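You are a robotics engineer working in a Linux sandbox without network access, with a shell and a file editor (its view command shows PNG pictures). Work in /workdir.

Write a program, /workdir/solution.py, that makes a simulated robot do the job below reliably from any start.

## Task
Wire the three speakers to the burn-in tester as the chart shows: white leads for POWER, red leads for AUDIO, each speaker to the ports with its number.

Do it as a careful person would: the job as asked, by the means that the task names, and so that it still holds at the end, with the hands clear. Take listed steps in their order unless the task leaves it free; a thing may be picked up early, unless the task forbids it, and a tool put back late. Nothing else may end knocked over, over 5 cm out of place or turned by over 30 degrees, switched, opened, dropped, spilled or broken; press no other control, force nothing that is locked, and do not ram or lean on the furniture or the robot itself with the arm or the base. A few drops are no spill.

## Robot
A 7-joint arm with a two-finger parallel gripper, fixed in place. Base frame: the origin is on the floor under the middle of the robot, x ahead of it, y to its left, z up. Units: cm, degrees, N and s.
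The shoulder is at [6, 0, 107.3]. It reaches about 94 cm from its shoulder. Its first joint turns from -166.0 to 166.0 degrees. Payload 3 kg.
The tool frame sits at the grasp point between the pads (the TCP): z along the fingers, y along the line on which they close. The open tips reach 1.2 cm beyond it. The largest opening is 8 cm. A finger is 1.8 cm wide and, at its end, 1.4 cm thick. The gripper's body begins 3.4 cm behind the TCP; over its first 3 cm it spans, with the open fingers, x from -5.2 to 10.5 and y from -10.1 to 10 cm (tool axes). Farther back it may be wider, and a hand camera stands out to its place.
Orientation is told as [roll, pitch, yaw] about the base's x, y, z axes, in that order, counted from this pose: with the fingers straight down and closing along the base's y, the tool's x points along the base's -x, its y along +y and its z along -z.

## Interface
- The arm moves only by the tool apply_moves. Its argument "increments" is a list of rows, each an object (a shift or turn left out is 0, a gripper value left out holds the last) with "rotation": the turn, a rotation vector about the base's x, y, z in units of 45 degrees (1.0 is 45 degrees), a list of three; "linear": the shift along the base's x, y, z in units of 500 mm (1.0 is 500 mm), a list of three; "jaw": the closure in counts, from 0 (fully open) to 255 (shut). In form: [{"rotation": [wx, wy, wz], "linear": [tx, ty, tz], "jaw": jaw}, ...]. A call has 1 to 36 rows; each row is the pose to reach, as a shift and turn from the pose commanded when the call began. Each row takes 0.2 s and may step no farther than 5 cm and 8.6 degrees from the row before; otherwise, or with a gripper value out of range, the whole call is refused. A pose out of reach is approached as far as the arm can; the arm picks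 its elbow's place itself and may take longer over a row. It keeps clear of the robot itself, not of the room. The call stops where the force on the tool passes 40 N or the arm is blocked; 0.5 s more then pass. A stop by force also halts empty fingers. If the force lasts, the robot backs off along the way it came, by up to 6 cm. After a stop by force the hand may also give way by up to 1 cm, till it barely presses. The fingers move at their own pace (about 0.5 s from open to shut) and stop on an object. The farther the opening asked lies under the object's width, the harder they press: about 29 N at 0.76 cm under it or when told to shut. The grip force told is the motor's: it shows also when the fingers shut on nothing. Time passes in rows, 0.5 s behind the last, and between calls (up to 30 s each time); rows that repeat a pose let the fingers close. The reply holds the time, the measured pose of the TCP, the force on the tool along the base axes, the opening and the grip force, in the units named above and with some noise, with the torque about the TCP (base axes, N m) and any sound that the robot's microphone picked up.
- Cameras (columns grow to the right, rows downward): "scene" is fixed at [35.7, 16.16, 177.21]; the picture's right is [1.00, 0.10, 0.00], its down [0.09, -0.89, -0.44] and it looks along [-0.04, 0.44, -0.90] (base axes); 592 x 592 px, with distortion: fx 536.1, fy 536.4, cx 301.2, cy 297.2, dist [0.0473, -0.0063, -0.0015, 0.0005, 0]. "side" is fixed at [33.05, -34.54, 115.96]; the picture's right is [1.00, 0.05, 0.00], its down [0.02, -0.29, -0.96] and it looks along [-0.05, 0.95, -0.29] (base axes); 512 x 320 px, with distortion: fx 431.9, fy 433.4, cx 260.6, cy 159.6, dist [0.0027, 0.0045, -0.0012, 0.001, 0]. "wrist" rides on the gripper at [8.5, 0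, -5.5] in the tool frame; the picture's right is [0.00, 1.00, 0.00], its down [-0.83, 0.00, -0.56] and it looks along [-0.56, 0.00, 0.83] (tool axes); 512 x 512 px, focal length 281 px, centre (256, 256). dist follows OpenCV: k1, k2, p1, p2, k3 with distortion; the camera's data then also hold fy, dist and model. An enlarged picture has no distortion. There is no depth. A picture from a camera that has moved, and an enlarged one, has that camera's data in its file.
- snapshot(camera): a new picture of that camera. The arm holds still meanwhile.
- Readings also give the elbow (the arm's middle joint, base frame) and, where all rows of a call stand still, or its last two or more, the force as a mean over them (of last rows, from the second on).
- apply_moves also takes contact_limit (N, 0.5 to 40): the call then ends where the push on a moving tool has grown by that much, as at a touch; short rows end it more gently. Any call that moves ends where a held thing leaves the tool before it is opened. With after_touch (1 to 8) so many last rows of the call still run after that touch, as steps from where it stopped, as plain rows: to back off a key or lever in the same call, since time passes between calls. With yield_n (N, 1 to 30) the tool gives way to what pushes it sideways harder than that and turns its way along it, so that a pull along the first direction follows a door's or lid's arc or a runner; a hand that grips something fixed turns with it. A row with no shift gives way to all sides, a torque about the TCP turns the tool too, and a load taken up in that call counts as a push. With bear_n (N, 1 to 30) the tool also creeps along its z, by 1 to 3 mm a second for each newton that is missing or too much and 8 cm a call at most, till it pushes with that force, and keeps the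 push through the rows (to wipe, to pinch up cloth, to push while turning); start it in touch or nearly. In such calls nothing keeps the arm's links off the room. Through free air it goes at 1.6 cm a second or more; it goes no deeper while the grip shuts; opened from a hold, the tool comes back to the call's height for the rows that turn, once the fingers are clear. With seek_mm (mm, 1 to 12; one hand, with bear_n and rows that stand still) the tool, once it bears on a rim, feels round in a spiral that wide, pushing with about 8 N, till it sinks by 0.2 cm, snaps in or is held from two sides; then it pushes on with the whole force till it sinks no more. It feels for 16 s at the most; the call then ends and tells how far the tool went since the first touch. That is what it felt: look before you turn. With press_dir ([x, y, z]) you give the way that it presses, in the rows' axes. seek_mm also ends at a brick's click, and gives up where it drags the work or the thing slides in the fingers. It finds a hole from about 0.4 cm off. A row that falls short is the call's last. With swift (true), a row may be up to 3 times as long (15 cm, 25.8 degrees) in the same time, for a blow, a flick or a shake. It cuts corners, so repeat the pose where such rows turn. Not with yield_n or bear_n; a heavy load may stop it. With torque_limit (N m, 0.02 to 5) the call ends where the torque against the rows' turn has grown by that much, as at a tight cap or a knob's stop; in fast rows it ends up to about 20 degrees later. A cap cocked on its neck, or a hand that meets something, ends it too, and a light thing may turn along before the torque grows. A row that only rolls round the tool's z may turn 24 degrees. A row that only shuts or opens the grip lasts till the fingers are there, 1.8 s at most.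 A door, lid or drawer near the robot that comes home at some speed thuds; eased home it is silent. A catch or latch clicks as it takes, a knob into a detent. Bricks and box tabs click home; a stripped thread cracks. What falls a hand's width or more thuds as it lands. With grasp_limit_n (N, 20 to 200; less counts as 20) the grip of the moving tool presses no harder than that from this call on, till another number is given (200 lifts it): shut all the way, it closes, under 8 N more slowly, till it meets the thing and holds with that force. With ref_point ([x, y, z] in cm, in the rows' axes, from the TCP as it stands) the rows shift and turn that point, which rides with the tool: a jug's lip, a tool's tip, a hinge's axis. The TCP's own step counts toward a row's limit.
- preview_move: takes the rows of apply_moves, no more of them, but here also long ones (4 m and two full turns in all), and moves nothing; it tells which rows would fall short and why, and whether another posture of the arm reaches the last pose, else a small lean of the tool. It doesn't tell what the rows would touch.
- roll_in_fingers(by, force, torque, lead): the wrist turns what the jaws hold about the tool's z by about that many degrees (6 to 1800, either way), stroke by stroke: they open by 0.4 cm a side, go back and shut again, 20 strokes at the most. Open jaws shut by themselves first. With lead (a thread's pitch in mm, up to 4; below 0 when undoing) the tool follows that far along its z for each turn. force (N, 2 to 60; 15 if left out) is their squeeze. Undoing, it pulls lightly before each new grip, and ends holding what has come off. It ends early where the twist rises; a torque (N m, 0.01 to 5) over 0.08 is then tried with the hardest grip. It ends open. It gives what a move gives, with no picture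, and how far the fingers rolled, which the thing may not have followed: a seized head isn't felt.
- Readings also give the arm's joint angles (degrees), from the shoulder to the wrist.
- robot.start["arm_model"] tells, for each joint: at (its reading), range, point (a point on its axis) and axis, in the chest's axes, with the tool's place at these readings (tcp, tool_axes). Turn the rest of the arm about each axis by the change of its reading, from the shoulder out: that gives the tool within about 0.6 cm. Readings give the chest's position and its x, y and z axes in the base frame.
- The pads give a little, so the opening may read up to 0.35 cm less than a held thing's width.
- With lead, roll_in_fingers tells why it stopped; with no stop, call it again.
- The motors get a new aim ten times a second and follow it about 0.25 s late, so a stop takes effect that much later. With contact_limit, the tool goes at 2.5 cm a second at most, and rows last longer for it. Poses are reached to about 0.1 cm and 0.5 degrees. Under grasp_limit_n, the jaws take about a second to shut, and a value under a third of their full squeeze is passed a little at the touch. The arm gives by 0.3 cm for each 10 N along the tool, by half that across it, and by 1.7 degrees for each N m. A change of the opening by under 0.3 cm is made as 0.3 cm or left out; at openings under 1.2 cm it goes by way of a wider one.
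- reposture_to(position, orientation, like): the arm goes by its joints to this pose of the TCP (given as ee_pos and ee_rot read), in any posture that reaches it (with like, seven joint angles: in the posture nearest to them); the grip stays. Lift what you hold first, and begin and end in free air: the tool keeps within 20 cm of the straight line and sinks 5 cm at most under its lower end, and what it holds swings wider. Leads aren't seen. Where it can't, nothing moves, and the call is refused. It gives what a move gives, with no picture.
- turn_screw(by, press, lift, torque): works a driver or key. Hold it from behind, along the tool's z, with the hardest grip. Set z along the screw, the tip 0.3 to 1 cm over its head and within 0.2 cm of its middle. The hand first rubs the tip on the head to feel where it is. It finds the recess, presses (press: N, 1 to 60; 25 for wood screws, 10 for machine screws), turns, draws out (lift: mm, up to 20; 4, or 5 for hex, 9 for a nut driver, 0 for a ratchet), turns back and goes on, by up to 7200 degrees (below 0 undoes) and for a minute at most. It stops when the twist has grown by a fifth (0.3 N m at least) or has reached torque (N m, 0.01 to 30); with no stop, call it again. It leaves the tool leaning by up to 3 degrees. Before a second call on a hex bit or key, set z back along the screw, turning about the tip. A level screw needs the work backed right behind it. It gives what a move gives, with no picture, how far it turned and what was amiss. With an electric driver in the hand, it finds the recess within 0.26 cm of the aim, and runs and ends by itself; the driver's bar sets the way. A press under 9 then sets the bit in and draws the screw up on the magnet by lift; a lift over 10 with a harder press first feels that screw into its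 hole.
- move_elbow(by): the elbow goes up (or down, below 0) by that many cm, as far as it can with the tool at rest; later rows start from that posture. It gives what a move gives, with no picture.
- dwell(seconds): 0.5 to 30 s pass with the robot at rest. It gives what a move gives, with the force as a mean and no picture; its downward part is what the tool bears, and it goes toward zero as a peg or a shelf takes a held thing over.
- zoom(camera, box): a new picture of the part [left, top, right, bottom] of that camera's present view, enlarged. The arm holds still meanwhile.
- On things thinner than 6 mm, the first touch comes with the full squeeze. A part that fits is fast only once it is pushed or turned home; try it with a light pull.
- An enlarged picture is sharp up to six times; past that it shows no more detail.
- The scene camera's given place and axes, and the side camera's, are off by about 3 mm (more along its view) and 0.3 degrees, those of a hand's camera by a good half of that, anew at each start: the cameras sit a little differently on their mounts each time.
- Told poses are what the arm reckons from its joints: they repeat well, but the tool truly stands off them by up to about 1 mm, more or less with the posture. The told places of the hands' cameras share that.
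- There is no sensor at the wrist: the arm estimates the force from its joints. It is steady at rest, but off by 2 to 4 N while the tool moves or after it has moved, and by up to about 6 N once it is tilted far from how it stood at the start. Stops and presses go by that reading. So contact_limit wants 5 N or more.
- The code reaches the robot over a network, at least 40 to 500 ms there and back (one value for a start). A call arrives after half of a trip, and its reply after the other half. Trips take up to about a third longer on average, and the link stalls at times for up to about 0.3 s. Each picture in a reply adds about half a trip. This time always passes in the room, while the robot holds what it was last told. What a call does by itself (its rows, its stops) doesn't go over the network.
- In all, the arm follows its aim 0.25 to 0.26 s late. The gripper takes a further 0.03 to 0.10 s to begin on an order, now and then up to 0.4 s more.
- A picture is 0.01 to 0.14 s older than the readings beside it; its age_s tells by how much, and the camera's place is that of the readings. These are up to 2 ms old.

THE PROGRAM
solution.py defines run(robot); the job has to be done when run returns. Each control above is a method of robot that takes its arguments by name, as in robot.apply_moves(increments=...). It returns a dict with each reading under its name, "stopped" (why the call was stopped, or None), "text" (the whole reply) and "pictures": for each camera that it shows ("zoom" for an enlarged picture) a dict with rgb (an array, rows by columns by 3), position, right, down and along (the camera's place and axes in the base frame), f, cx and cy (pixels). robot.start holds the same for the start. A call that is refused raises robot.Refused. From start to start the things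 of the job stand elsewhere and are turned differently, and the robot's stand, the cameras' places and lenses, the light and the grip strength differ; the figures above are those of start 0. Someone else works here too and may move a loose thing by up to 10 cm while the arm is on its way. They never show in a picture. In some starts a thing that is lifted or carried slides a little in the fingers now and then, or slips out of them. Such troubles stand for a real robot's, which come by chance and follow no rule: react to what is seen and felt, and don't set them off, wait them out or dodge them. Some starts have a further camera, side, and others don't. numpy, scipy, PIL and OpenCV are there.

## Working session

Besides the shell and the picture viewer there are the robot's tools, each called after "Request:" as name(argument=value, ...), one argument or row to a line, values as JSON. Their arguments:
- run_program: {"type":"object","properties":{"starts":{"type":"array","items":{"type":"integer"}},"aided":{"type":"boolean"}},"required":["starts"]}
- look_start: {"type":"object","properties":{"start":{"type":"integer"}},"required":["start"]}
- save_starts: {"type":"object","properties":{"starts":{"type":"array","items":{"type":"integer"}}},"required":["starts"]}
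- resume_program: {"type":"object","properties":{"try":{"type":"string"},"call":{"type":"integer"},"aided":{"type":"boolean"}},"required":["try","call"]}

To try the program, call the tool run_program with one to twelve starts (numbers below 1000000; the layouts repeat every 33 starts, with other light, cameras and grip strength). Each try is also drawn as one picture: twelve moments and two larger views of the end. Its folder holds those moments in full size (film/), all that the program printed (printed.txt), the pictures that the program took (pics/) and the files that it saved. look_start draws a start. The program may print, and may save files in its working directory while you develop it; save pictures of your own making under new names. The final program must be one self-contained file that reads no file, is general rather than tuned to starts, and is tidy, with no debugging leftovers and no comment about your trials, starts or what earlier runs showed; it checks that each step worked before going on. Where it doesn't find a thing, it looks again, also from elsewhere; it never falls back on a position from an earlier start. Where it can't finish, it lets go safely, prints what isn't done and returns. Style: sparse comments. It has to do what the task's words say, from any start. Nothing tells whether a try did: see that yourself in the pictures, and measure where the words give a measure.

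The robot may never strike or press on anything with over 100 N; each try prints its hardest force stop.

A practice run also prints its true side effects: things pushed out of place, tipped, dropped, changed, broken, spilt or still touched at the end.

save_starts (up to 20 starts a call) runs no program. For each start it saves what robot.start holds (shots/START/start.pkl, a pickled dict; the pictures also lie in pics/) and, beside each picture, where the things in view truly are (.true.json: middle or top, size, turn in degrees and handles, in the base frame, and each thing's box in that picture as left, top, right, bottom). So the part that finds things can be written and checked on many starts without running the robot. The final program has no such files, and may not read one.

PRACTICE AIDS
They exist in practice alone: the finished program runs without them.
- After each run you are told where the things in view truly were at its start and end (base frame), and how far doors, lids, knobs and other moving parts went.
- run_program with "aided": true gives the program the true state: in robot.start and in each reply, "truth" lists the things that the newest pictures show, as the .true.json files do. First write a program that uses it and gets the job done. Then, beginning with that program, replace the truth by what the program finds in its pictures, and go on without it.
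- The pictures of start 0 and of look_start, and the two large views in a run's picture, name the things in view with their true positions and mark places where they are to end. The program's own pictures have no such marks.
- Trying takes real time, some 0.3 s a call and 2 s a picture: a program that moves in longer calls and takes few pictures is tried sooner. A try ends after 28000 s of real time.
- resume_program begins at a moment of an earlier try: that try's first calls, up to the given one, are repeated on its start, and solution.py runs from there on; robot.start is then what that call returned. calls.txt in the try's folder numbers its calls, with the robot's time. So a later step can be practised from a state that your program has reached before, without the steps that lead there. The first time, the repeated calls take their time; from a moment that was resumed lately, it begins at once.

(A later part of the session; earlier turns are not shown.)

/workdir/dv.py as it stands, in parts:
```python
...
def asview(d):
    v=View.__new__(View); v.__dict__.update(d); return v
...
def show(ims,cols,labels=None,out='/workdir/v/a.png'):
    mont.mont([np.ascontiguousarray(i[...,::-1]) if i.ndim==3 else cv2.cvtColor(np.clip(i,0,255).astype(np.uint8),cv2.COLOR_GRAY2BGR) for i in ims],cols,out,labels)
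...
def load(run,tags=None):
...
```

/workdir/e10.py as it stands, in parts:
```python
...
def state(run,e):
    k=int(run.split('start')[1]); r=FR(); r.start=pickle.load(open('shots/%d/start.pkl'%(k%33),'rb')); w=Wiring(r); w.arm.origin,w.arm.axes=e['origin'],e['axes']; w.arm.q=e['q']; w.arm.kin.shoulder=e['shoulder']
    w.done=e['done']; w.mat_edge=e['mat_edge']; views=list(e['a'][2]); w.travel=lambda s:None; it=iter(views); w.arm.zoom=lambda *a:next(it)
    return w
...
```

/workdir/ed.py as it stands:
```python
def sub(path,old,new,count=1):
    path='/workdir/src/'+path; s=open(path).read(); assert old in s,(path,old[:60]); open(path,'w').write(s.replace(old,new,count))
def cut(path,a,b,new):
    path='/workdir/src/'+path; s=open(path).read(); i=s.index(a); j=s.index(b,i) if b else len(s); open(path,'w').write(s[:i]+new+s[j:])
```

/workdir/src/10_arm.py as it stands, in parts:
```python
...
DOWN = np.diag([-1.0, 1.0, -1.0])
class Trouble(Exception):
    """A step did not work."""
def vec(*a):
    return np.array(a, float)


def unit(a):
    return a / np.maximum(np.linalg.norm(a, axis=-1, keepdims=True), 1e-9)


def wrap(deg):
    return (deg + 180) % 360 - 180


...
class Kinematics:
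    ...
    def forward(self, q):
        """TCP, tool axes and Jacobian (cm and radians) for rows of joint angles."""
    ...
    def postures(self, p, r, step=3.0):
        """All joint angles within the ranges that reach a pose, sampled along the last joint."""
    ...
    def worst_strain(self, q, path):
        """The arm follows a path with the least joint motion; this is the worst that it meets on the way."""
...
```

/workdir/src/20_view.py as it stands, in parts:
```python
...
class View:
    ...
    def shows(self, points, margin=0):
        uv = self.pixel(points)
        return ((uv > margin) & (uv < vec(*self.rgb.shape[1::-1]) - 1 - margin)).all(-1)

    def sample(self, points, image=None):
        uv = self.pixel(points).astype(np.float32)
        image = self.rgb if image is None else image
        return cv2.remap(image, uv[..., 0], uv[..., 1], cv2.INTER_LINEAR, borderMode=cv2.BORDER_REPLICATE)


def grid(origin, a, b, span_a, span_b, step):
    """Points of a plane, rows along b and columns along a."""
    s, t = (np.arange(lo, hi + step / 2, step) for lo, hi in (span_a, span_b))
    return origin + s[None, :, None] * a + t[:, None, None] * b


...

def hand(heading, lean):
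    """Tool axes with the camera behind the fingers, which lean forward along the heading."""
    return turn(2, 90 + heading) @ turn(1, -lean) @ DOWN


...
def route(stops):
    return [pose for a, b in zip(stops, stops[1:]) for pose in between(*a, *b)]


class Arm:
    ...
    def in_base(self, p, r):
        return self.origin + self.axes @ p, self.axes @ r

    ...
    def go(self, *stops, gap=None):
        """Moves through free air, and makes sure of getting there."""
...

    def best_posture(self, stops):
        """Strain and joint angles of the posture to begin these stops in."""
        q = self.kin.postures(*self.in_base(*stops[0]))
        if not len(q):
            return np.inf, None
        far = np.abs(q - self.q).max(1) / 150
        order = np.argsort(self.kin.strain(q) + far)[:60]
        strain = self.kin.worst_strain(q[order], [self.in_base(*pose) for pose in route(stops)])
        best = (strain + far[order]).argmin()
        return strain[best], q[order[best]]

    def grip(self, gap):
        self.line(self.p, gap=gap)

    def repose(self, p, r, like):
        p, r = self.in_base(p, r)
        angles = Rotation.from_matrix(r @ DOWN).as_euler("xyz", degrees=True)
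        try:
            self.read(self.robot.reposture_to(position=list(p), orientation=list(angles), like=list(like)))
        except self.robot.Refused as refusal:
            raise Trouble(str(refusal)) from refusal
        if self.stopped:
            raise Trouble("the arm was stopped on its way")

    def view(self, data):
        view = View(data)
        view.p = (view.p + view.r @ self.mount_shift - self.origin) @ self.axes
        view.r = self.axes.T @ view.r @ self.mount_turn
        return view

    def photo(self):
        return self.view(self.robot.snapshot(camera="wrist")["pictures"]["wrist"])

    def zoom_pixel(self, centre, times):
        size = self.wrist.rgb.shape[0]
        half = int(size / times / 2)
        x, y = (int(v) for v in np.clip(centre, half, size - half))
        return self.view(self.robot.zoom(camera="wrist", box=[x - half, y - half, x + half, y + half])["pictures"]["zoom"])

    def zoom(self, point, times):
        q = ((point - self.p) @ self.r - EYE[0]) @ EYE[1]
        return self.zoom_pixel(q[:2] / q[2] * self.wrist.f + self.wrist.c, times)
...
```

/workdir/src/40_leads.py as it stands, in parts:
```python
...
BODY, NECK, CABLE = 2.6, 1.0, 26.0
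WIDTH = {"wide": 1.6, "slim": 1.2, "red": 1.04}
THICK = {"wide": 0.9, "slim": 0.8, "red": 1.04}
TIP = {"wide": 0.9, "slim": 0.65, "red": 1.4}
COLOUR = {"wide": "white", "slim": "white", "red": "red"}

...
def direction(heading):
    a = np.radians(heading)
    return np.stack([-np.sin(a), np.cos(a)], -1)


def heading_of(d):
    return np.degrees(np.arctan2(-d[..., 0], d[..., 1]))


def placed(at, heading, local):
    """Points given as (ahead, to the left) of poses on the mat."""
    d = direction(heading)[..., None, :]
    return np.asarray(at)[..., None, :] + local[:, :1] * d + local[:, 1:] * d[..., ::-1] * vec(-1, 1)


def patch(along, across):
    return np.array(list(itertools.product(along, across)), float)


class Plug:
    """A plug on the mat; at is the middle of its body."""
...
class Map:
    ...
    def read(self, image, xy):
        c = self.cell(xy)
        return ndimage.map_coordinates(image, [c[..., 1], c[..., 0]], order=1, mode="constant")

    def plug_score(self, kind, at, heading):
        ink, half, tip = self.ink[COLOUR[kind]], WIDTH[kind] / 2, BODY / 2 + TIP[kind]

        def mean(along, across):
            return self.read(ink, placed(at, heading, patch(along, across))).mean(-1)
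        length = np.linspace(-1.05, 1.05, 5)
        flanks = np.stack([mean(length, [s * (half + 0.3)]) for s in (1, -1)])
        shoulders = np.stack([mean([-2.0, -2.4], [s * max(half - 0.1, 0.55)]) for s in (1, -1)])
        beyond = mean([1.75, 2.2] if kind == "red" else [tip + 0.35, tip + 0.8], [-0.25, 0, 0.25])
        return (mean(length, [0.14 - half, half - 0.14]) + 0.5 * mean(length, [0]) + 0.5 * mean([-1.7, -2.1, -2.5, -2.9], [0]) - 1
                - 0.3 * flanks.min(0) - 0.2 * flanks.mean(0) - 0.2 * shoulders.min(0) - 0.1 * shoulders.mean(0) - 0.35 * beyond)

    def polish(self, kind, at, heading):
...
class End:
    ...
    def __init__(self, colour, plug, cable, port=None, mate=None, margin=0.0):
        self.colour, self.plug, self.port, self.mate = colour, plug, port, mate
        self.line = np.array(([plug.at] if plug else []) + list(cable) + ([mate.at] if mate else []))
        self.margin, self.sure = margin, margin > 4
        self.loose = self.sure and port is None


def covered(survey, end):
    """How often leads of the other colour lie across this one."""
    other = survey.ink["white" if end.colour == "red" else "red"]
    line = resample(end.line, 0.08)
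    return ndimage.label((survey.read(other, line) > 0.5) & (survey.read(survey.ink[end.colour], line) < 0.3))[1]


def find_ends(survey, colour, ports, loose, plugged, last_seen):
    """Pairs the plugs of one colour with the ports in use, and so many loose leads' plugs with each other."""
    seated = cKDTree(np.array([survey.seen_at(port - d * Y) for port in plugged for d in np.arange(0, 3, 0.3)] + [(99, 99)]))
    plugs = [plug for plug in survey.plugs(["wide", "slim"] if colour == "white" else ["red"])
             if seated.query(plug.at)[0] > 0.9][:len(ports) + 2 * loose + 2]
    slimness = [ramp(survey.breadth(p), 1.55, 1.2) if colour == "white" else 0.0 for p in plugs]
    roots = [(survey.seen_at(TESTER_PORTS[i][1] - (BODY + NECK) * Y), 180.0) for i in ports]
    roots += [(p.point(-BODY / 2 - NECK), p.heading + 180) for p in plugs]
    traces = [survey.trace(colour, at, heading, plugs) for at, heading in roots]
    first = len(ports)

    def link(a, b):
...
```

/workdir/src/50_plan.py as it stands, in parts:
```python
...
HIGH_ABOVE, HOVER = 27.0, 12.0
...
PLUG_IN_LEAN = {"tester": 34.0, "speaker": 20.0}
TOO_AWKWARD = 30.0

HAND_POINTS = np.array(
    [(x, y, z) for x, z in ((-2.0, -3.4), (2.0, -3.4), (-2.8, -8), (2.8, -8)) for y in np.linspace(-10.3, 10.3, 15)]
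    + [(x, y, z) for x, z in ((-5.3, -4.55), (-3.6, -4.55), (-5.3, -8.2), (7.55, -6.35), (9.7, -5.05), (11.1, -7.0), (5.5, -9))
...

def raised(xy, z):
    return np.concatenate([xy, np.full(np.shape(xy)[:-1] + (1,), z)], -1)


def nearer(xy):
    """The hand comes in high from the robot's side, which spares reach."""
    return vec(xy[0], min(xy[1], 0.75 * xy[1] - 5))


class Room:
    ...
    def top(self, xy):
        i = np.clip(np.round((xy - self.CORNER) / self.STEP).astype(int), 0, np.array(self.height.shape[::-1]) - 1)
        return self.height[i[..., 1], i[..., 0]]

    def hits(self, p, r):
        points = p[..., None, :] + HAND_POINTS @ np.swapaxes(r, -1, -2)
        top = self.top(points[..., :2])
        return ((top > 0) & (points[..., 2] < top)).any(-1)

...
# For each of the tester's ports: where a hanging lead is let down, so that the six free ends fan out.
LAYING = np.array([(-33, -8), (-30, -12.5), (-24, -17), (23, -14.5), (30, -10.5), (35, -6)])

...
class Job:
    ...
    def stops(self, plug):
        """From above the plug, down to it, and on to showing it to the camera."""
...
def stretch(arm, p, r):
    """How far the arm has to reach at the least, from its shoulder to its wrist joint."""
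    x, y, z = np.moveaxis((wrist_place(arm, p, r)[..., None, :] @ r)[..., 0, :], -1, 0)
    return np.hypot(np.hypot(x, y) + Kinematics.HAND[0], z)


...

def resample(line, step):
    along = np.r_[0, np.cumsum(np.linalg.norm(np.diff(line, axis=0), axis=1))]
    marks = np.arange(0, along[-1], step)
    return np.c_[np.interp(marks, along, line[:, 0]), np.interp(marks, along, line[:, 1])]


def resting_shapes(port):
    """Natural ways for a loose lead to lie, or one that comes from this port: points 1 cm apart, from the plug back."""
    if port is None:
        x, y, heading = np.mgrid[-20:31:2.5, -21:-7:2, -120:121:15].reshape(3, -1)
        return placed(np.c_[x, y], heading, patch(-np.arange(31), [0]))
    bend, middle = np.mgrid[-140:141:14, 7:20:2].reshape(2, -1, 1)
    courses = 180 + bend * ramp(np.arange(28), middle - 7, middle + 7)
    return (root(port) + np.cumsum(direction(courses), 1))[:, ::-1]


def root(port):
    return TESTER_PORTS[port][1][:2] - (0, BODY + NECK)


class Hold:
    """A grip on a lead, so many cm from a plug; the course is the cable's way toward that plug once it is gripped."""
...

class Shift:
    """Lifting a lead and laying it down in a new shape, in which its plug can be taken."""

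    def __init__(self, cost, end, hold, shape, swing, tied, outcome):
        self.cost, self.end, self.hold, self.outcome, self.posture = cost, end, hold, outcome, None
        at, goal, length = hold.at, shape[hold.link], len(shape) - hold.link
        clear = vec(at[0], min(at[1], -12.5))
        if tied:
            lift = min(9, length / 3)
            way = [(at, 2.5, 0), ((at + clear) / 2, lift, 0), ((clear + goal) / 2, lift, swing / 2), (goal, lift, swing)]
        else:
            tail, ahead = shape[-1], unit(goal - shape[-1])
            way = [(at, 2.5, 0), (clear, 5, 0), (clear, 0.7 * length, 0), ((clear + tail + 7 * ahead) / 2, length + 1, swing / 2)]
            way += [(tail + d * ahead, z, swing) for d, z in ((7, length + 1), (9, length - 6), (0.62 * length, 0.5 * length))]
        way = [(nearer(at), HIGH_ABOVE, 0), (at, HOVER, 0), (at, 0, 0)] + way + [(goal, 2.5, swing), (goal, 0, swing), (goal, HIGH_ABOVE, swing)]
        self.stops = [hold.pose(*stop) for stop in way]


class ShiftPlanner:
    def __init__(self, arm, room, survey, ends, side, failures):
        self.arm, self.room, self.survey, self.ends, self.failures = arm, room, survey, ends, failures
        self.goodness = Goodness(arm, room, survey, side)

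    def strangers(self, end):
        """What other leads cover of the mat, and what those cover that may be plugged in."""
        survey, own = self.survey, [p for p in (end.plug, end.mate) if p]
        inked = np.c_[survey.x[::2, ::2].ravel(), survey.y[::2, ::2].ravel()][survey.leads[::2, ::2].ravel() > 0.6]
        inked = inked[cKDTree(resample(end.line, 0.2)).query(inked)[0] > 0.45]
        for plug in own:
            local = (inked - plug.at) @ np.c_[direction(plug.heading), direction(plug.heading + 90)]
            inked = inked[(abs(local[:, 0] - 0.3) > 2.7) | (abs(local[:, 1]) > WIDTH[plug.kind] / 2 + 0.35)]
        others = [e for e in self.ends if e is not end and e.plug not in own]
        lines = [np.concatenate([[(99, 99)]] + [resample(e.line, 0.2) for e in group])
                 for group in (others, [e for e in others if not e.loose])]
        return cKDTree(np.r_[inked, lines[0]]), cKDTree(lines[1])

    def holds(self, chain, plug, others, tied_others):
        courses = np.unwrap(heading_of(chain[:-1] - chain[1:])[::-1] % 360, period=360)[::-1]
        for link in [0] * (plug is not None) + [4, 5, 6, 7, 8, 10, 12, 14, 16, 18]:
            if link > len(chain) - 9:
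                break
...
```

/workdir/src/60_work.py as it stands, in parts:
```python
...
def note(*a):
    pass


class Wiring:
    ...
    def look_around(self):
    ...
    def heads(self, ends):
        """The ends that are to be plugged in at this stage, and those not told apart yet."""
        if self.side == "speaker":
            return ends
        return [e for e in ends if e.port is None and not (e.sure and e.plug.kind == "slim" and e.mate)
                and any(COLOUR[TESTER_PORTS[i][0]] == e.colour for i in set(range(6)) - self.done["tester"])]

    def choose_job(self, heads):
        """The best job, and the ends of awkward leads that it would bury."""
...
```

```bash
cd /workdir && cat > e13.py <<'E'
from e10 import *
for run,idx in (('016_start11',(22,26)),('016_start20',(15,))):
  L=load(run,['survey'])
  for i in idx:
    e=L[i]; w=state(run,e); ends=w.look_around(); job,aw=w.choose_job(w.heads(ends)); print(run,i,'q',e['q'].round(),'->',job.posture.round(),job.stops(job.end.plug)[0][0],round(job.end.plug.heading))
    q=np.array([e['q']+(job.posture-e['q'])*t for t in np.linspace(0,1,7)]); print(((w.arm.kin.forward(q)[0]-w.arm.origin)@w.arm.axes).round().tolist())
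E
python3 e13.py
```

```text
016_start11 22 q [-100.   29.  138.  116.  -11.   96.   42.] -> [-18. -42.  40. 162.   8.  48.  73.] [ 16.96 -19.21  27.  ] -63
[[5.0, -17.0, 48.0], [2.0, -17.0, 35.0], [3.0, -19.0, 25.0], [8.0, -20.0, 19.0], [12.0, -20.0, 19.0], [15.0, -19.0, 22.0], [17.0, -19.0, 27.0]]
016_start11 26 q [-100.   29.  138.  115.  -11.   96.   42.] -> [-18. -45.  44. 161.  11.  56.  85.] [ 15.29 -21.66  27.  ] -75
[[5.0, -17.0, 48.0], [2.0, -18.0, 35.0], [3.0, -20.0, 25.0], [7.0, -22.0, 20.0], [11.0, -22.0, 19.0], [14.0, -22.0, 22.0], [15.0, -22.0, 27.0]]
016_start20 15 q [ 13. -14.  46. 105.  13.  97.  13.] -> [-14. -31.  70. 138.  13.  65. 112.] [ 16.63 -18.31  27.  ] -113
[[5.0, -17.0, 48.0], [6.0, -17.0, 45.0], [7.0, -17.0, 42.0], [9.0, -17.0, 38.0], [11.0, -17.0, 34.0], [13.0, -17.0, 31.0], [17.0, -18.0, 27.0]]
```

```bash
cd /workdir && cat > pq.py <<'E'
import sys,glob,re,numpy as np
R={}
for f in sorted(sum([glob.glob('runs/%s*/log.txt'%p) for p in sys.argv[1:]],[])):
    cur=None;seq=[]
    for l in open(f):
        t=l.replace('[',' ').replace(']',' ').split()
        if len(t)<3: continue
        if t[2]=='held': kind=t[3]; side=t[4]; seq=[]; done=False
        elif t[2]=='inhand': ih=t[4]+'/'+t[5]
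        elif t[2]=='push': seq.append((float(t[4]),-float(t[7]),t[10]=='True'))
        elif t[2] in('retry','regrip','pushed') and seq and not done:
            a=np.array(seq); snap=a[-1,2]>0; b=a[:-1] if snap else a
            at=lambda F:(np.interp(F,np.maximum.accumulate(b[:,1]),b[:,0]) if b[:,1].max()>F else np.nan)
            R.setdefault(kind,[]).append((at(3),at(9),at(15),b[:,1].max(),a[-1,0],'ok' if snap else t[2]+' '+f[5:-8]+' n'+t[0]+' '+ih)); seq=[]; done=True
for k,v in R.items():
    ok=np.array([x[:5] for x in v if x[5]=='ok']); print(k,len(ok),'of',len(v))
    np.set_printoptions(precision=2,suppress=True)
    for n,c in zip(('F3','F9','F15','max','end','F15-F3'),list(ok.T)+[ok[:,2]-ok[:,0]]): print('   ',n,np.nanpercentile(c,[0,10,50,90,100]))
    for x in v:
        if x[5]!='ok': print('  ',np.array(x[:5]),x[5])
E
python3 pq.py 015 016 2>/dev/null
```

```text
red 74 of 82
    F3 [0.19 0.36 0.51 0.72 0.89]
    F9 [0.62 0.78 0.93 1.1  1.25]
    F15 [0.63 0.9  1.01 1.24 1.37]
    max [ 7.3   9.48 14.02 19.6  27.4 ]
    end [1.17 1.3  1.43 1.63 1.8 ]
    F15-F3 [0.33 0.5  0.57 0.67 0.82]
   [ 0.51  0.94  0.97 25.74  1.89] regrip 015_start0 n46 0.07/None
   [ 0.55  1.03  1.12 21.08  1.78] regrip 015_start0 n169 0.02/None
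   [ 0.3   0.72  0.95 28.56  1.98] regrip 015_start0 n352 0.19/None
   [ 0.45  0.47  0.48 21.5   1.81] regrip 015_start0 n408 0.14/None
   [ 0.25  0.49  0.79 28.79  1.82] regrip 015_start10 n183 0.30/None
   [ 0.54  1.01  1.06 23.4   1.91] regrip 015_start14 n62 0.00/None
   [ 0.55  0.88  0.94 20.37  1.88] regrip 016_start5 n115 0.09/None
   [ 0.14  0.15  0.15 16.8   0.15] retry 016_start7 n100 0.45/None
wide 45 of 48
    F3 [-0.12  0.02  0.15  0.26  0.4 ]
    F9 [0.05 0.2  0.35 0.5  0.66]
    F15 [0.36 0.4  0.48 0.69 0.71]
    max [ 8.62  9.44 13.29 18.07 25.03]
    end [0.59 0.66 0.86 0.97 1.16]
    F15-F3 [0.24 0.24 0.33 0.56 0.68]
   [ 0.25  0.41  0.43 34.5   0.6 ] regrip 016_start11 n197 -0.10/None
   [ 0.04  0.04  0.05 16.11  0.05] retry 016_start21 n104 0.06/0.16
   [ 0.62  0.64  0.64 28.5   1.27] regrip 016_start7 n210 0.35/0.19
slim 32 of 36
    F3 [-0.07 -0.02  0.06  0.15  0.3 ]
    F9 [0.08 0.1  0.22 0.34 0.42]
    F15 [0.2  0.25 0.32 0.42 0.45]
    max [ 8.7  10.08 13.21 16.09 19.8 ]
    end [0.39 0.51 0.63 0.75 0.85]
    F15-F3 [0.17 0.19 0.25 0.36 0.4 ]
   [-0.11 -0.03  0.16 16.12  0.16] retry 015_start20 n241 0.12/0.22
   [ 0.41  0.43  0.43 34.8   0.45] regrip 016_start20 n182 -0.02/None
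   [ 0.04  0.04  0.04 16.33  0.04] retry 016_start21 n198 0.10/None
   [ 0.1   0.16  0.17 16.4   0.17] retry 016_start31 n245 -0.02/None
```

```bash
cd /workdir && cat > e14.py <<'E'
from e10 import *
def leads(ends):
    out=[]
    for e in ends:
        if not any(o.mate is e.plug and e.plug is not None for o in out): out.append(e)
    return out
def crossings(a,b):
    la,lb=resample(a.line,0.1),resample(b.line,0.1); d,j=cKDTree(lb).query(la); lab,n=ndimage.label(d<0.3); out=[]
    for k in range(1,n+1):
        idx=np.nonzero(lab==k)[0]
        if d[idx].min()<0.1: out.append((la[idx[d[idx].argmin()]],len(idx)*0.1))
    return out
if __name__=='__main__':
  C=[]
  for run in ['016_start7','016_start21','016_start22','016_start20','016_start5','015_start0','015_start6','015_start10','015_start14','016_start19','014_start3']:
    for e in load(run,['survey'])[:1]:
        w=state(run,e); ends=leads(w.look_around())
        for a,b in itertools.combinations(ends,2):
            if a.colour==b.colour:
                for at,n in crossings(a,b):
                    v=[v for v in e['a'][2] if v.shows(raised(at,.3),5)][-1]; C.append((run,at,v,a.line,b.line,a.colour))
  pickle.dump([(r,at,vars(v),la,lb,c) for r,at,v,la,lb,c in C],open('cross.pkl','wb'))
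  show([v.sample(grid(raised(at,.3),X,-Y,(-2.6,2.6),(-2,2),.02)) for r,at,v,*_ in C],5,[c[0][9:]+str(c[1].round()) for c in C])
E
python3 e14.py
```

```text
(no output)
```

View /workdir/v/a.png

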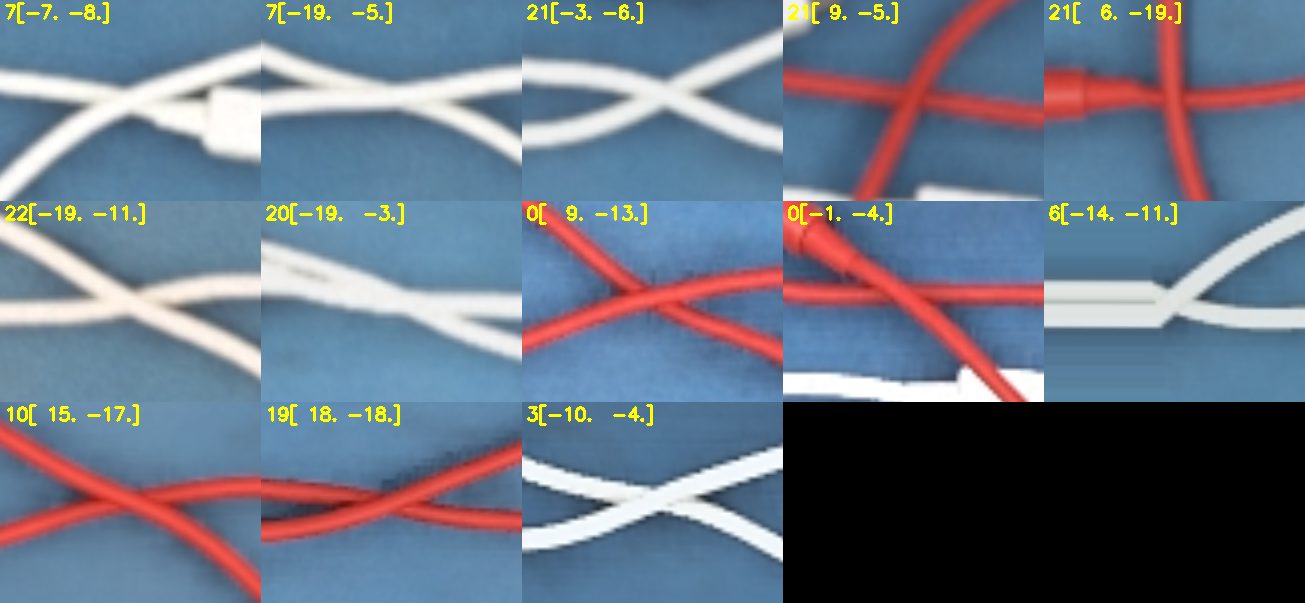

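```bash
cd /workdir && cat > e15.py <<'E'
from dv import *
def dimming(view,line,other,at):
    line=resample(line,0.04); line=line[np.linalg.norm(line-at,axis=1)<3]
    apart=cKDTree(resample(other,0.04)).query(line)[0]
    across=direction(heading_of(np.gradient(ndimage.gaussian_filter1d(line,4,axis=0,mode='nearest'),axis=0))+90)
    tone=view.sample(raised(line[:,None]+across[:,None]*np.linspace(-0.08,0.08,5)[:,None],0.45)).astype(float)[...,0].max(1)
    near,far=tone[(apart>0.15)&(apart<0.45)],tone[apart<1.2]
    return 1-np.percentile(near,25)/np.percentile(far,75) if len(near) else 0
for r,at,v,la,lb,c in pickle.load(open('cross.pkl','rb')):
    v=asview(v); o=[]
    for a,b in ((la,lb),(lb,la)):
        l=resample(a,.1); i=np.linalg.norm(l-at,axis=1).argmin(); d=l[min(i+8,len(l)-1)]-l[max(i-8,0)]
        o.append('slope %4.0f dim %.3f'%((np.degrees(np.arctan2(d[1],d[0]))+90)%180-90,dimming(v,a,b,at)))
    print(r[9:],at.round(),c,*o,sep='  ')
E
python3 e15.py
```

```text
7  [-7. -8.]  white  slope   26 dim 0.000  slope  -11 dim 0.027
7  [-19.  -5.]  white  slope   10 dim 0.004  slope  -16 dim 0.028
21  [-3. -6.]  white  slope  -20 dim 0.012  slope   23 dim 0.011
21  [ 9. -5.]  red  slope   63 dim 0.041  slope   -9 dim 0.116
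21  [  6. -19.]  red  slope  -80 dim 0.025  slope    0 dim 0.083
22  [-19. -11.]  white  slope  -28 dim 0.008  slope    8 dim 0.032
20  [-19.  -3.]  white  slope  -17 dim 0.008  slope  -10 dim 0.004
0  [  9. -13.]  red  slope  -25 dim 0.108  slope   16 dim 0.004
0  [-1. -4.]  red  slope  -37 dim 0.024  slope    2 dim 0.205
6  [-14. -11.]  white  slope  -21 dim 0.012  slope   42 dim 0.000
10  [ 15. -17.]  red  slope   11 dim 0.089  slope  -29 dim 0.009
19  [ 18. -18.]  red  slope   22 dim 0.024  slope  -10 dim 0.196
3  [-10.  -4.]  white  slope   19 dim 0.004  slope  -12 dim 0.004
```

```bash
cd /workdir && sed -i 's/def dimming(view,line,other,at)/def dimming(view,line,other,at,ch=0)/; s/\[...,0\].max(1)/[...,ch].max(1)/; s/dim %.3f.%((\(.*\)-90,dimming(v,a,b,at)))/dim %.3f %.3f %.3f'"'"'%((\1-90,*[dimming(v,a,b,at,ch) for ch in range(3)]))/' e15.py && python3 e15.py | grep white
```

```text
7  [-7. -8.]  white  slope   26 dim 0.000 0.008 0.012  slope  -11 dim 0.027 0.028 0.044
7  [-19.  -5.]  white  slope   10 dim 0.004 0.008 0.004  slope  -16 dim 0.028 0.021 0.038
21  [-3. -6.]  white  slope  -20 dim 0.012 0.012 0.010  slope   23 dim 0.011 0.010 0.023
22  [-19. -11.]  white  slope  -28 dim 0.008 0.012 0.012  slope    8 dim 0.032 0.034 0.053
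20  [-19.  -3.]  white  slope  -17 dim 0.008 0.004 0.002  slope  -10 dim 0.004 0.004 0.008
6  [-14. -11.]  white  slope  -21 dim 0.012 0.015 0.032  slope   42 dim 0.000 0.009 0.013
3  [-10.  -4.]  white  slope   19 dim 0.004 0.012 0.012  slope  -12 dim 0.004 0.012 0.012
```

```bash
cd /workdir && python3 - <<'E'
from ed import *
# ---- arm
cut('20_view.py','    def best_posture(self','    def grip(self','''    def best_posture(self, stops):
        """Strain and joint angles of the posture to begin these stops in."""
        q = self.kin.postures(*self.in_base(*stops[0]))
        if not len(q):
            return np.inf, None
        far = np.abs(q - self.q).max(1) / 80
        order = np.argsort(self.kin.strain(q) + far)[:60]
        strain = self.kin.worst_strain(q[order], [self.in_base(*pose) for pose in route(stops)])
        best = (strain + far[order]).argmin()
        return strain[best], q[order[best]]

    def strain_from_here(self, stops):
        return self.kin.worst_strain(self.q[None], [self.in_base(*pose) for pose in route([(self.p, self.r), *stops])])[0]

''')
cut('20_view.py','    def repose(self','    def view(self','''    def repose(self, p, r, like):
        p, r = self.in_base(p, r)
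        angles = Rotation.from_matrix(r @ DOWN).as_euler("xyz", degrees=True)
        try:
            self.read(self.robot.reposture_to(position=list(p), orientation=list(angles), like=list(like)))
        except self.robot.Refused:
            note('refused', self.q, like)
            return False
        if self.stopped:
            raise Trouble("the arm was stopped on its way")
        return True

    def begin(self, stops, posture):
        """Goes to the first of these stops, in a posture from which the others can be reached."""
        if self.repose(*stops[0], posture):
            return
        for part in (0.5, 0.3, 0.7):
            q = self.q + part * (posture - self.q)
            p, r, _ = self.kin.forward(q[None])
            p, r = (p[0] - self.origin) @ self.axes, self.axes.T @ r[0]
            if self.repose(vec(p[0], min(p[1], -12), max(p[2], 32)), r, q) and self.repose(*stops[0], posture):
                return
        self.go(stops[0])
        if not self.repose(*stops[0], posture) and self.strain_from_here(stops) > TOO_AWKWARD:
            raise Trouble("the arm found no posture for the move")

''')
sub('20_view.py','def hand(heading, lean):','TOO_AWKWARD = 30.0\n\n\ndef hand(heading, lean):')
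sub('50_plan.py','TOO_AWKWARD = 30.0\n','')
# ---- leads
sub('40_leads.py','''WIDTH = {"wide": 1.6, "slim": 1.2, "red": 1.04}
THICK = {"wide": 0.9, "slim": 0.8, "red": 1.04}
TIP = {"wide": 0.9, "slim": 0.65, "red": 1.4}
COLOUR = {"wide": "white", "slim": "white", "red": "red"}''','''WIDTH = {"wide": 1.6, "slim": 1.2, "red": 1.04, "on edge": 0.9}
THICK = {"wide": 0.9, "slim": 0.8, "red": 1.04}
TIP = {"wide": 0.9, "slim": 0.65, "red": 1.4, "on edge": 0.8}
COLOUR = {"wide": "white", "slim": "white", "red": "red", "on edge": "white"}
GRIPPED = {"wide": 1.52, "slim": 1.15, "red": 0.87}''')
sub('40_leads.py','''shoulders.mean(0) - 0.35 * beyond)''','''shoulders.mean(0) - 0.35 * beyond
                - 0.12 * (kind == "on edge"))''')
sub('40_leads.py','''["wide", "slim"] if colour == "white"''','''["wide", "slim", "on edge"] if colour == "white"''')
cut('40_leads.py','def covered(','def find_ends','''def crossings(a, b):
    a = resample(a, 0.1)
    apart = cKDTree(resample(b, 0.1)).query(a)[0]
    labels, count = ndimage.label(apart < 0.4)
    closest = [i for i, in ndimage.minimum_position(apart, labels, range(1, count + 1))] if count else []
    return [a[i] for i in closest if apart[i] < 0.1]


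def dimming(view, end, other, at):
    """How much darker a cable is right beside another one, as it is where it passes under that one."""
    line = resample(end.line, 0.04)
    across = direction(heading_of(np.gradient(ndimage.gaussian_filter1d(line, 4, axis=0, mode="nearest"), axis=0)) + 90)
    apart = np.where(np.linalg.norm(line - at, axis=1) < 3, cKDTree(resample(other.line, 0.04)).query(line)[0], 9)
    cuts = raised(line[:, None] + across[:, None] * np.linspace(-0.08, 0.08, 5)[:, None], 0.45)
    tone = view.sample(cuts)[..., 0 if end.colour == "red" else 2].max(1) + 1.0
    beside = tone[(apart > 0.15) & (apart < 0.45)]
    return 1 - np.percentile(beside, 25) / np.percentile(tone[apart < 1.2], 75) if len(beside) else 0.0


''')
sub('40_leads.py','''        self.loose = self.sure and port is None
''','''        self.loose = self.sure and port is None
        self.over = []  # the leads that cross this one, and how surely they lie on top

    def same_lead(self, other):
        return other is self or self.mate is not None and other.plug is self.mate

    def burden(self):
        """What speaks against lifting this lead: loose ones on top of it would be carried off."""
        return sum(surely * (3 if other.port is not None else 14) for other, surely in self.over)
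''')
# ---- plan
sub('50_plan.py','[(-33, -8), (-30, -12.5), (-24, -17),','[(-33, -7), (-30, -11.3), (-24, -15.6),')
s=open('src/50_plan.py').read()
s=s[:s.index('class Shift:')]+'''class Shift:
    """Lifting a lead and laying it down in a new shape, in which its plug can be taken."""

    def __init__(self, cost, end, hold, shape, swing, roots, outcome):
        self.cost, self.end, self.hold, self.tied, self.outcome, self.posture = cost, end, hold, bool(roots), outcome, None
        at, goal, length = hold.at, shape[hold.link], len(shape) - hold.link
        clear = vec(at[0], min(at[1], -12.5))
        if roots:
            lift, anchor = min(8, length / 3.5), np.mean(roots, 0)
            way = [(at, 2.5, 0), ((at + clear) / 2, lift, 0), ((clear + goal) / 2, lift, swing / 2), (goal, lift, swing)]
            way = [(anchor + (xy - anchor) * min(1, 0.85 * length / np.linalg.norm(xy - anchor)), z, s) for xy, z, s in way]
        else:
            tail, ahead = shape[-1], unit(goal - shape[-1])
            way = [(at, 2.5, 0), (clear, 5, 0), (clear, 0.7 * length, 0), ((clear + tail + 7 * ahead) / 2, length + 1, swing / 2)]
            way += [(tail + d * ahead, z, swing) for d, z in ((7, length + 1), (9, length - 6), (0.62 * length, 0.5 * length))]
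        way = [(nearer(at), HIGH_ABOVE, 0), (at, HOVER, 0), (at, 0, 0)] + way + [(goal, z, swing) for z in (2.5, 0, HOVER)]
        self.stops = [hold.pose(*stop) for stop in way]


class ShiftPlanner:
    """Finds shifts of one lead, which may come from any of these ports, or is loose if there are none."""

    def __init__(self, arm, room, survey, goodness, ends, end, ports):
        self.arm, self.room, self.survey, self.end, self.roots = arm, room, survey, end, [root(port) for port in ports]
        strangers = [e for e in ends if not end.same_lead(e)]
        lines = [np.concatenate([[(99, 99)]] + [resample(e.line, 0.2) for e in group])
                 for group in (strangers, [e for e in strangers if not e.loose])]
        self.others, self.tied_others = cKDTree(np.r_[self.other_ink(), lines[0]]), cKDTree(lines[1])
        self.shapes = shapes = np.concatenate([resting_shapes(port) for port in ports or [None]])
        self.headings = heading_of(shapes[:, 0] - shapes[:, 2])
        self.depth, self.space = goodness(shapes[:, 0], self.headings), self.others.query(shapes)[0]
        plugs = cKDTree([e.plug.at for e in strangers if e.plug] + [(99, 99)])
        self.clutter = (0.06 * (self.space < 1).sum(1) + 0.3 * (plugs.query(shapes)[0] < 2.5).sum(1)
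                        + np.maximum(0, survey.mat_edge + (2.5 if ports else 4.5) - shapes).sum((1, 2))
                        + (room.top(shapes[:, :26 if ports else None]) > 0).sum(1))

    def other_ink(self):
        survey = self.survey
        inked = np.c_[survey.x[::2, ::2].ravel(), survey.y[::2, ::2].ravel()][survey.leads[::2, ::2].ravel() > 0.6]
        inked = inked[cKDTree(resample(self.end.line, 0.2)).query(inked)[0] > 0.45]
        for plug in filter(None, (self.end.plug, self.end.mate)):
            local = (inked - plug.at) @ np.c_[direction(plug.heading), direction(plug.heading + 90)]
            inked = inked[(abs(local[:, 0] - 0.3) > 2.7) | (abs(local[:, 1]) > WIDTH[plug.kind] / 2 + 0.35)]
        return inked

    def holds(self, chain, plug, failures):
        courses = np.unwrap(heading_of(chain[:-1] - chain[1:])[::-1] % 360, period=360)[::-1]
        for link in [0] * (plug is not None) + [4, 5, 6, 7, 8, 10, 12, 14, 16, 18]:
            if link > len(chain) - 9:
                break
            at, course = chain[link], courses[max(link - 1, 0):link + 1].mean()
            if link and self.survey.read(self.survey.leads, at[None])[0] < 0.5 or at[1] < self.survey.mat_edge[1] - 1.5:
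                continue
            found, tried = [], sum(np.linalg.norm(at - f) < 2.5 for f in failures)
            for askew, spare in itertools.product((0, 25, -25, 45, -45, 62, -62)[:7 if link else 5], (2.2, 1.1)):
                gap = (0.4 if link else WIDTH[plug.kind]) + spare + 1.8 * np.tan(np.radians(abs(askew)))
                feet = placed(at, course + askew, patch((-0.8, 0, 0.8), np.linspace(-gap / 2 - 1.3, gap / 2 + 1.3, 17)))
                cost = (0.3 * link + (askew / 28) ** 2 - 0.2 * spare + 3 * tried + 6 * (self.others.query(feet)[0].min() < 0.3)
                        + 30 * (self.tied_others.query(feet)[0].min() < 0.4))
                for flip, lean in itertools.product((0, 180), (0, 15, 30)):
                    hold = Hold(cost + lean / 20, link, at, course + askew, flip, lean, gap)
                    if not self.room.hits(*hold.pose(at)) and stretch(self.arm, *hold.pose(at)) < 71:
                        found.append(hold)
            for flip in (0, 180):
                best = {(h.course, h.lean): h for h in sorted(found, key=lambda h: -h.cost) if h.flip == flip}
                yield from sorted(best.values(), key=lambda h: h.cost)[:2]

    def layings(self, hold, toll=0.0, far_end=False):
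        """A few good ways to lay the lead down from this hold."""
        shapes = self.shapes[:, ::-1] if far_end else self.shapes
        doubt, goals = 2.5 * far_end + 0.2 * hold.link, shapes[:, hold.link]
        course = heading_of(shapes[:, max(hold.link - 1, 0)] - shapes[:, hold.link + 1])
        swings = course % 360 - hold.course if self.roots else wrap(course - hold.course)
        cost = (toll + hold.cost + 2.5 * far_end + self.clutter + np.maximum(0, 3.5 + doubt - self.depth) + abs(swings) / 80
                + 1.5 * np.maximum(0, 4 + doubt / 2 - self.space[:, :3].min(1)) + 0.03 * np.linalg.norm(goals - hold.at, axis=1))
        for place in self.roots:
            cost += 99 * (np.linalg.norm(goals - place, axis=1) > 0.89 * (28 - hold.link))
            cost += abs(heading_of(place - goals) - heading_of(place - hold.at)) / 20 / len(self.roots)
        best = np.argsort(cost)[:150]
        pose = hold.pose(goals[best], 0, swings[best])
        best = best[~self.room.hits(*pose) & (stretch(self.arm, *pose) < 69) & (cost[best] < 90)]
        return [Shift(cost[i], self.end, hold, shapes[i], swings[i], self.roots, Plug("red", self.shapes[i, 0], self.headings[i]))
                for i in best[[k for k in (0, 3, 10, 30) if k < len(best)]]]

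    def options(self, failures, toll):
        chain = resample(self.end.line, 1.0)
        found = [shift for hold in self.holds(chain, self.end.plug, failures) for shift in self.layings(hold, toll)]
        if self.end.mate and not self.roots:
            found += [shift for hold in self.holds(chain[::-1], self.end.mate, failures) for shift in self.layings(hold, toll, True)]
        return found
'''
open('src/50_plan.py','w').write(s)
a='''def raised(xy, z):
    return np.concatenate([xy, np.full(np.shape(xy)[:-1] + (1,), z)], -1)


'''
sub('50_plan.py',a,''); sub('40_leads.py','def patch(',a+'def patch(')
i=s.index('def resample('); a=s[i:s.index('def resting_shapes')]
sub('50_plan.py',a,''); sub('40_leads.py','def patch(',a+'def patch(')
E
sed -n '1,75p' src/60_work.py | grep -n "def \|repose" 
```

```text
5:def note(*a):
10:    def __init__(self, robot):
18:    def side(self):
22:    def port(self, side, index):
28:    def travel(self, stops):
32:        self.arm.repose(*stops[0], posture)
34:    def find_tester(self):
42:    def calibrate(self):
61:    def look_around(self):
```

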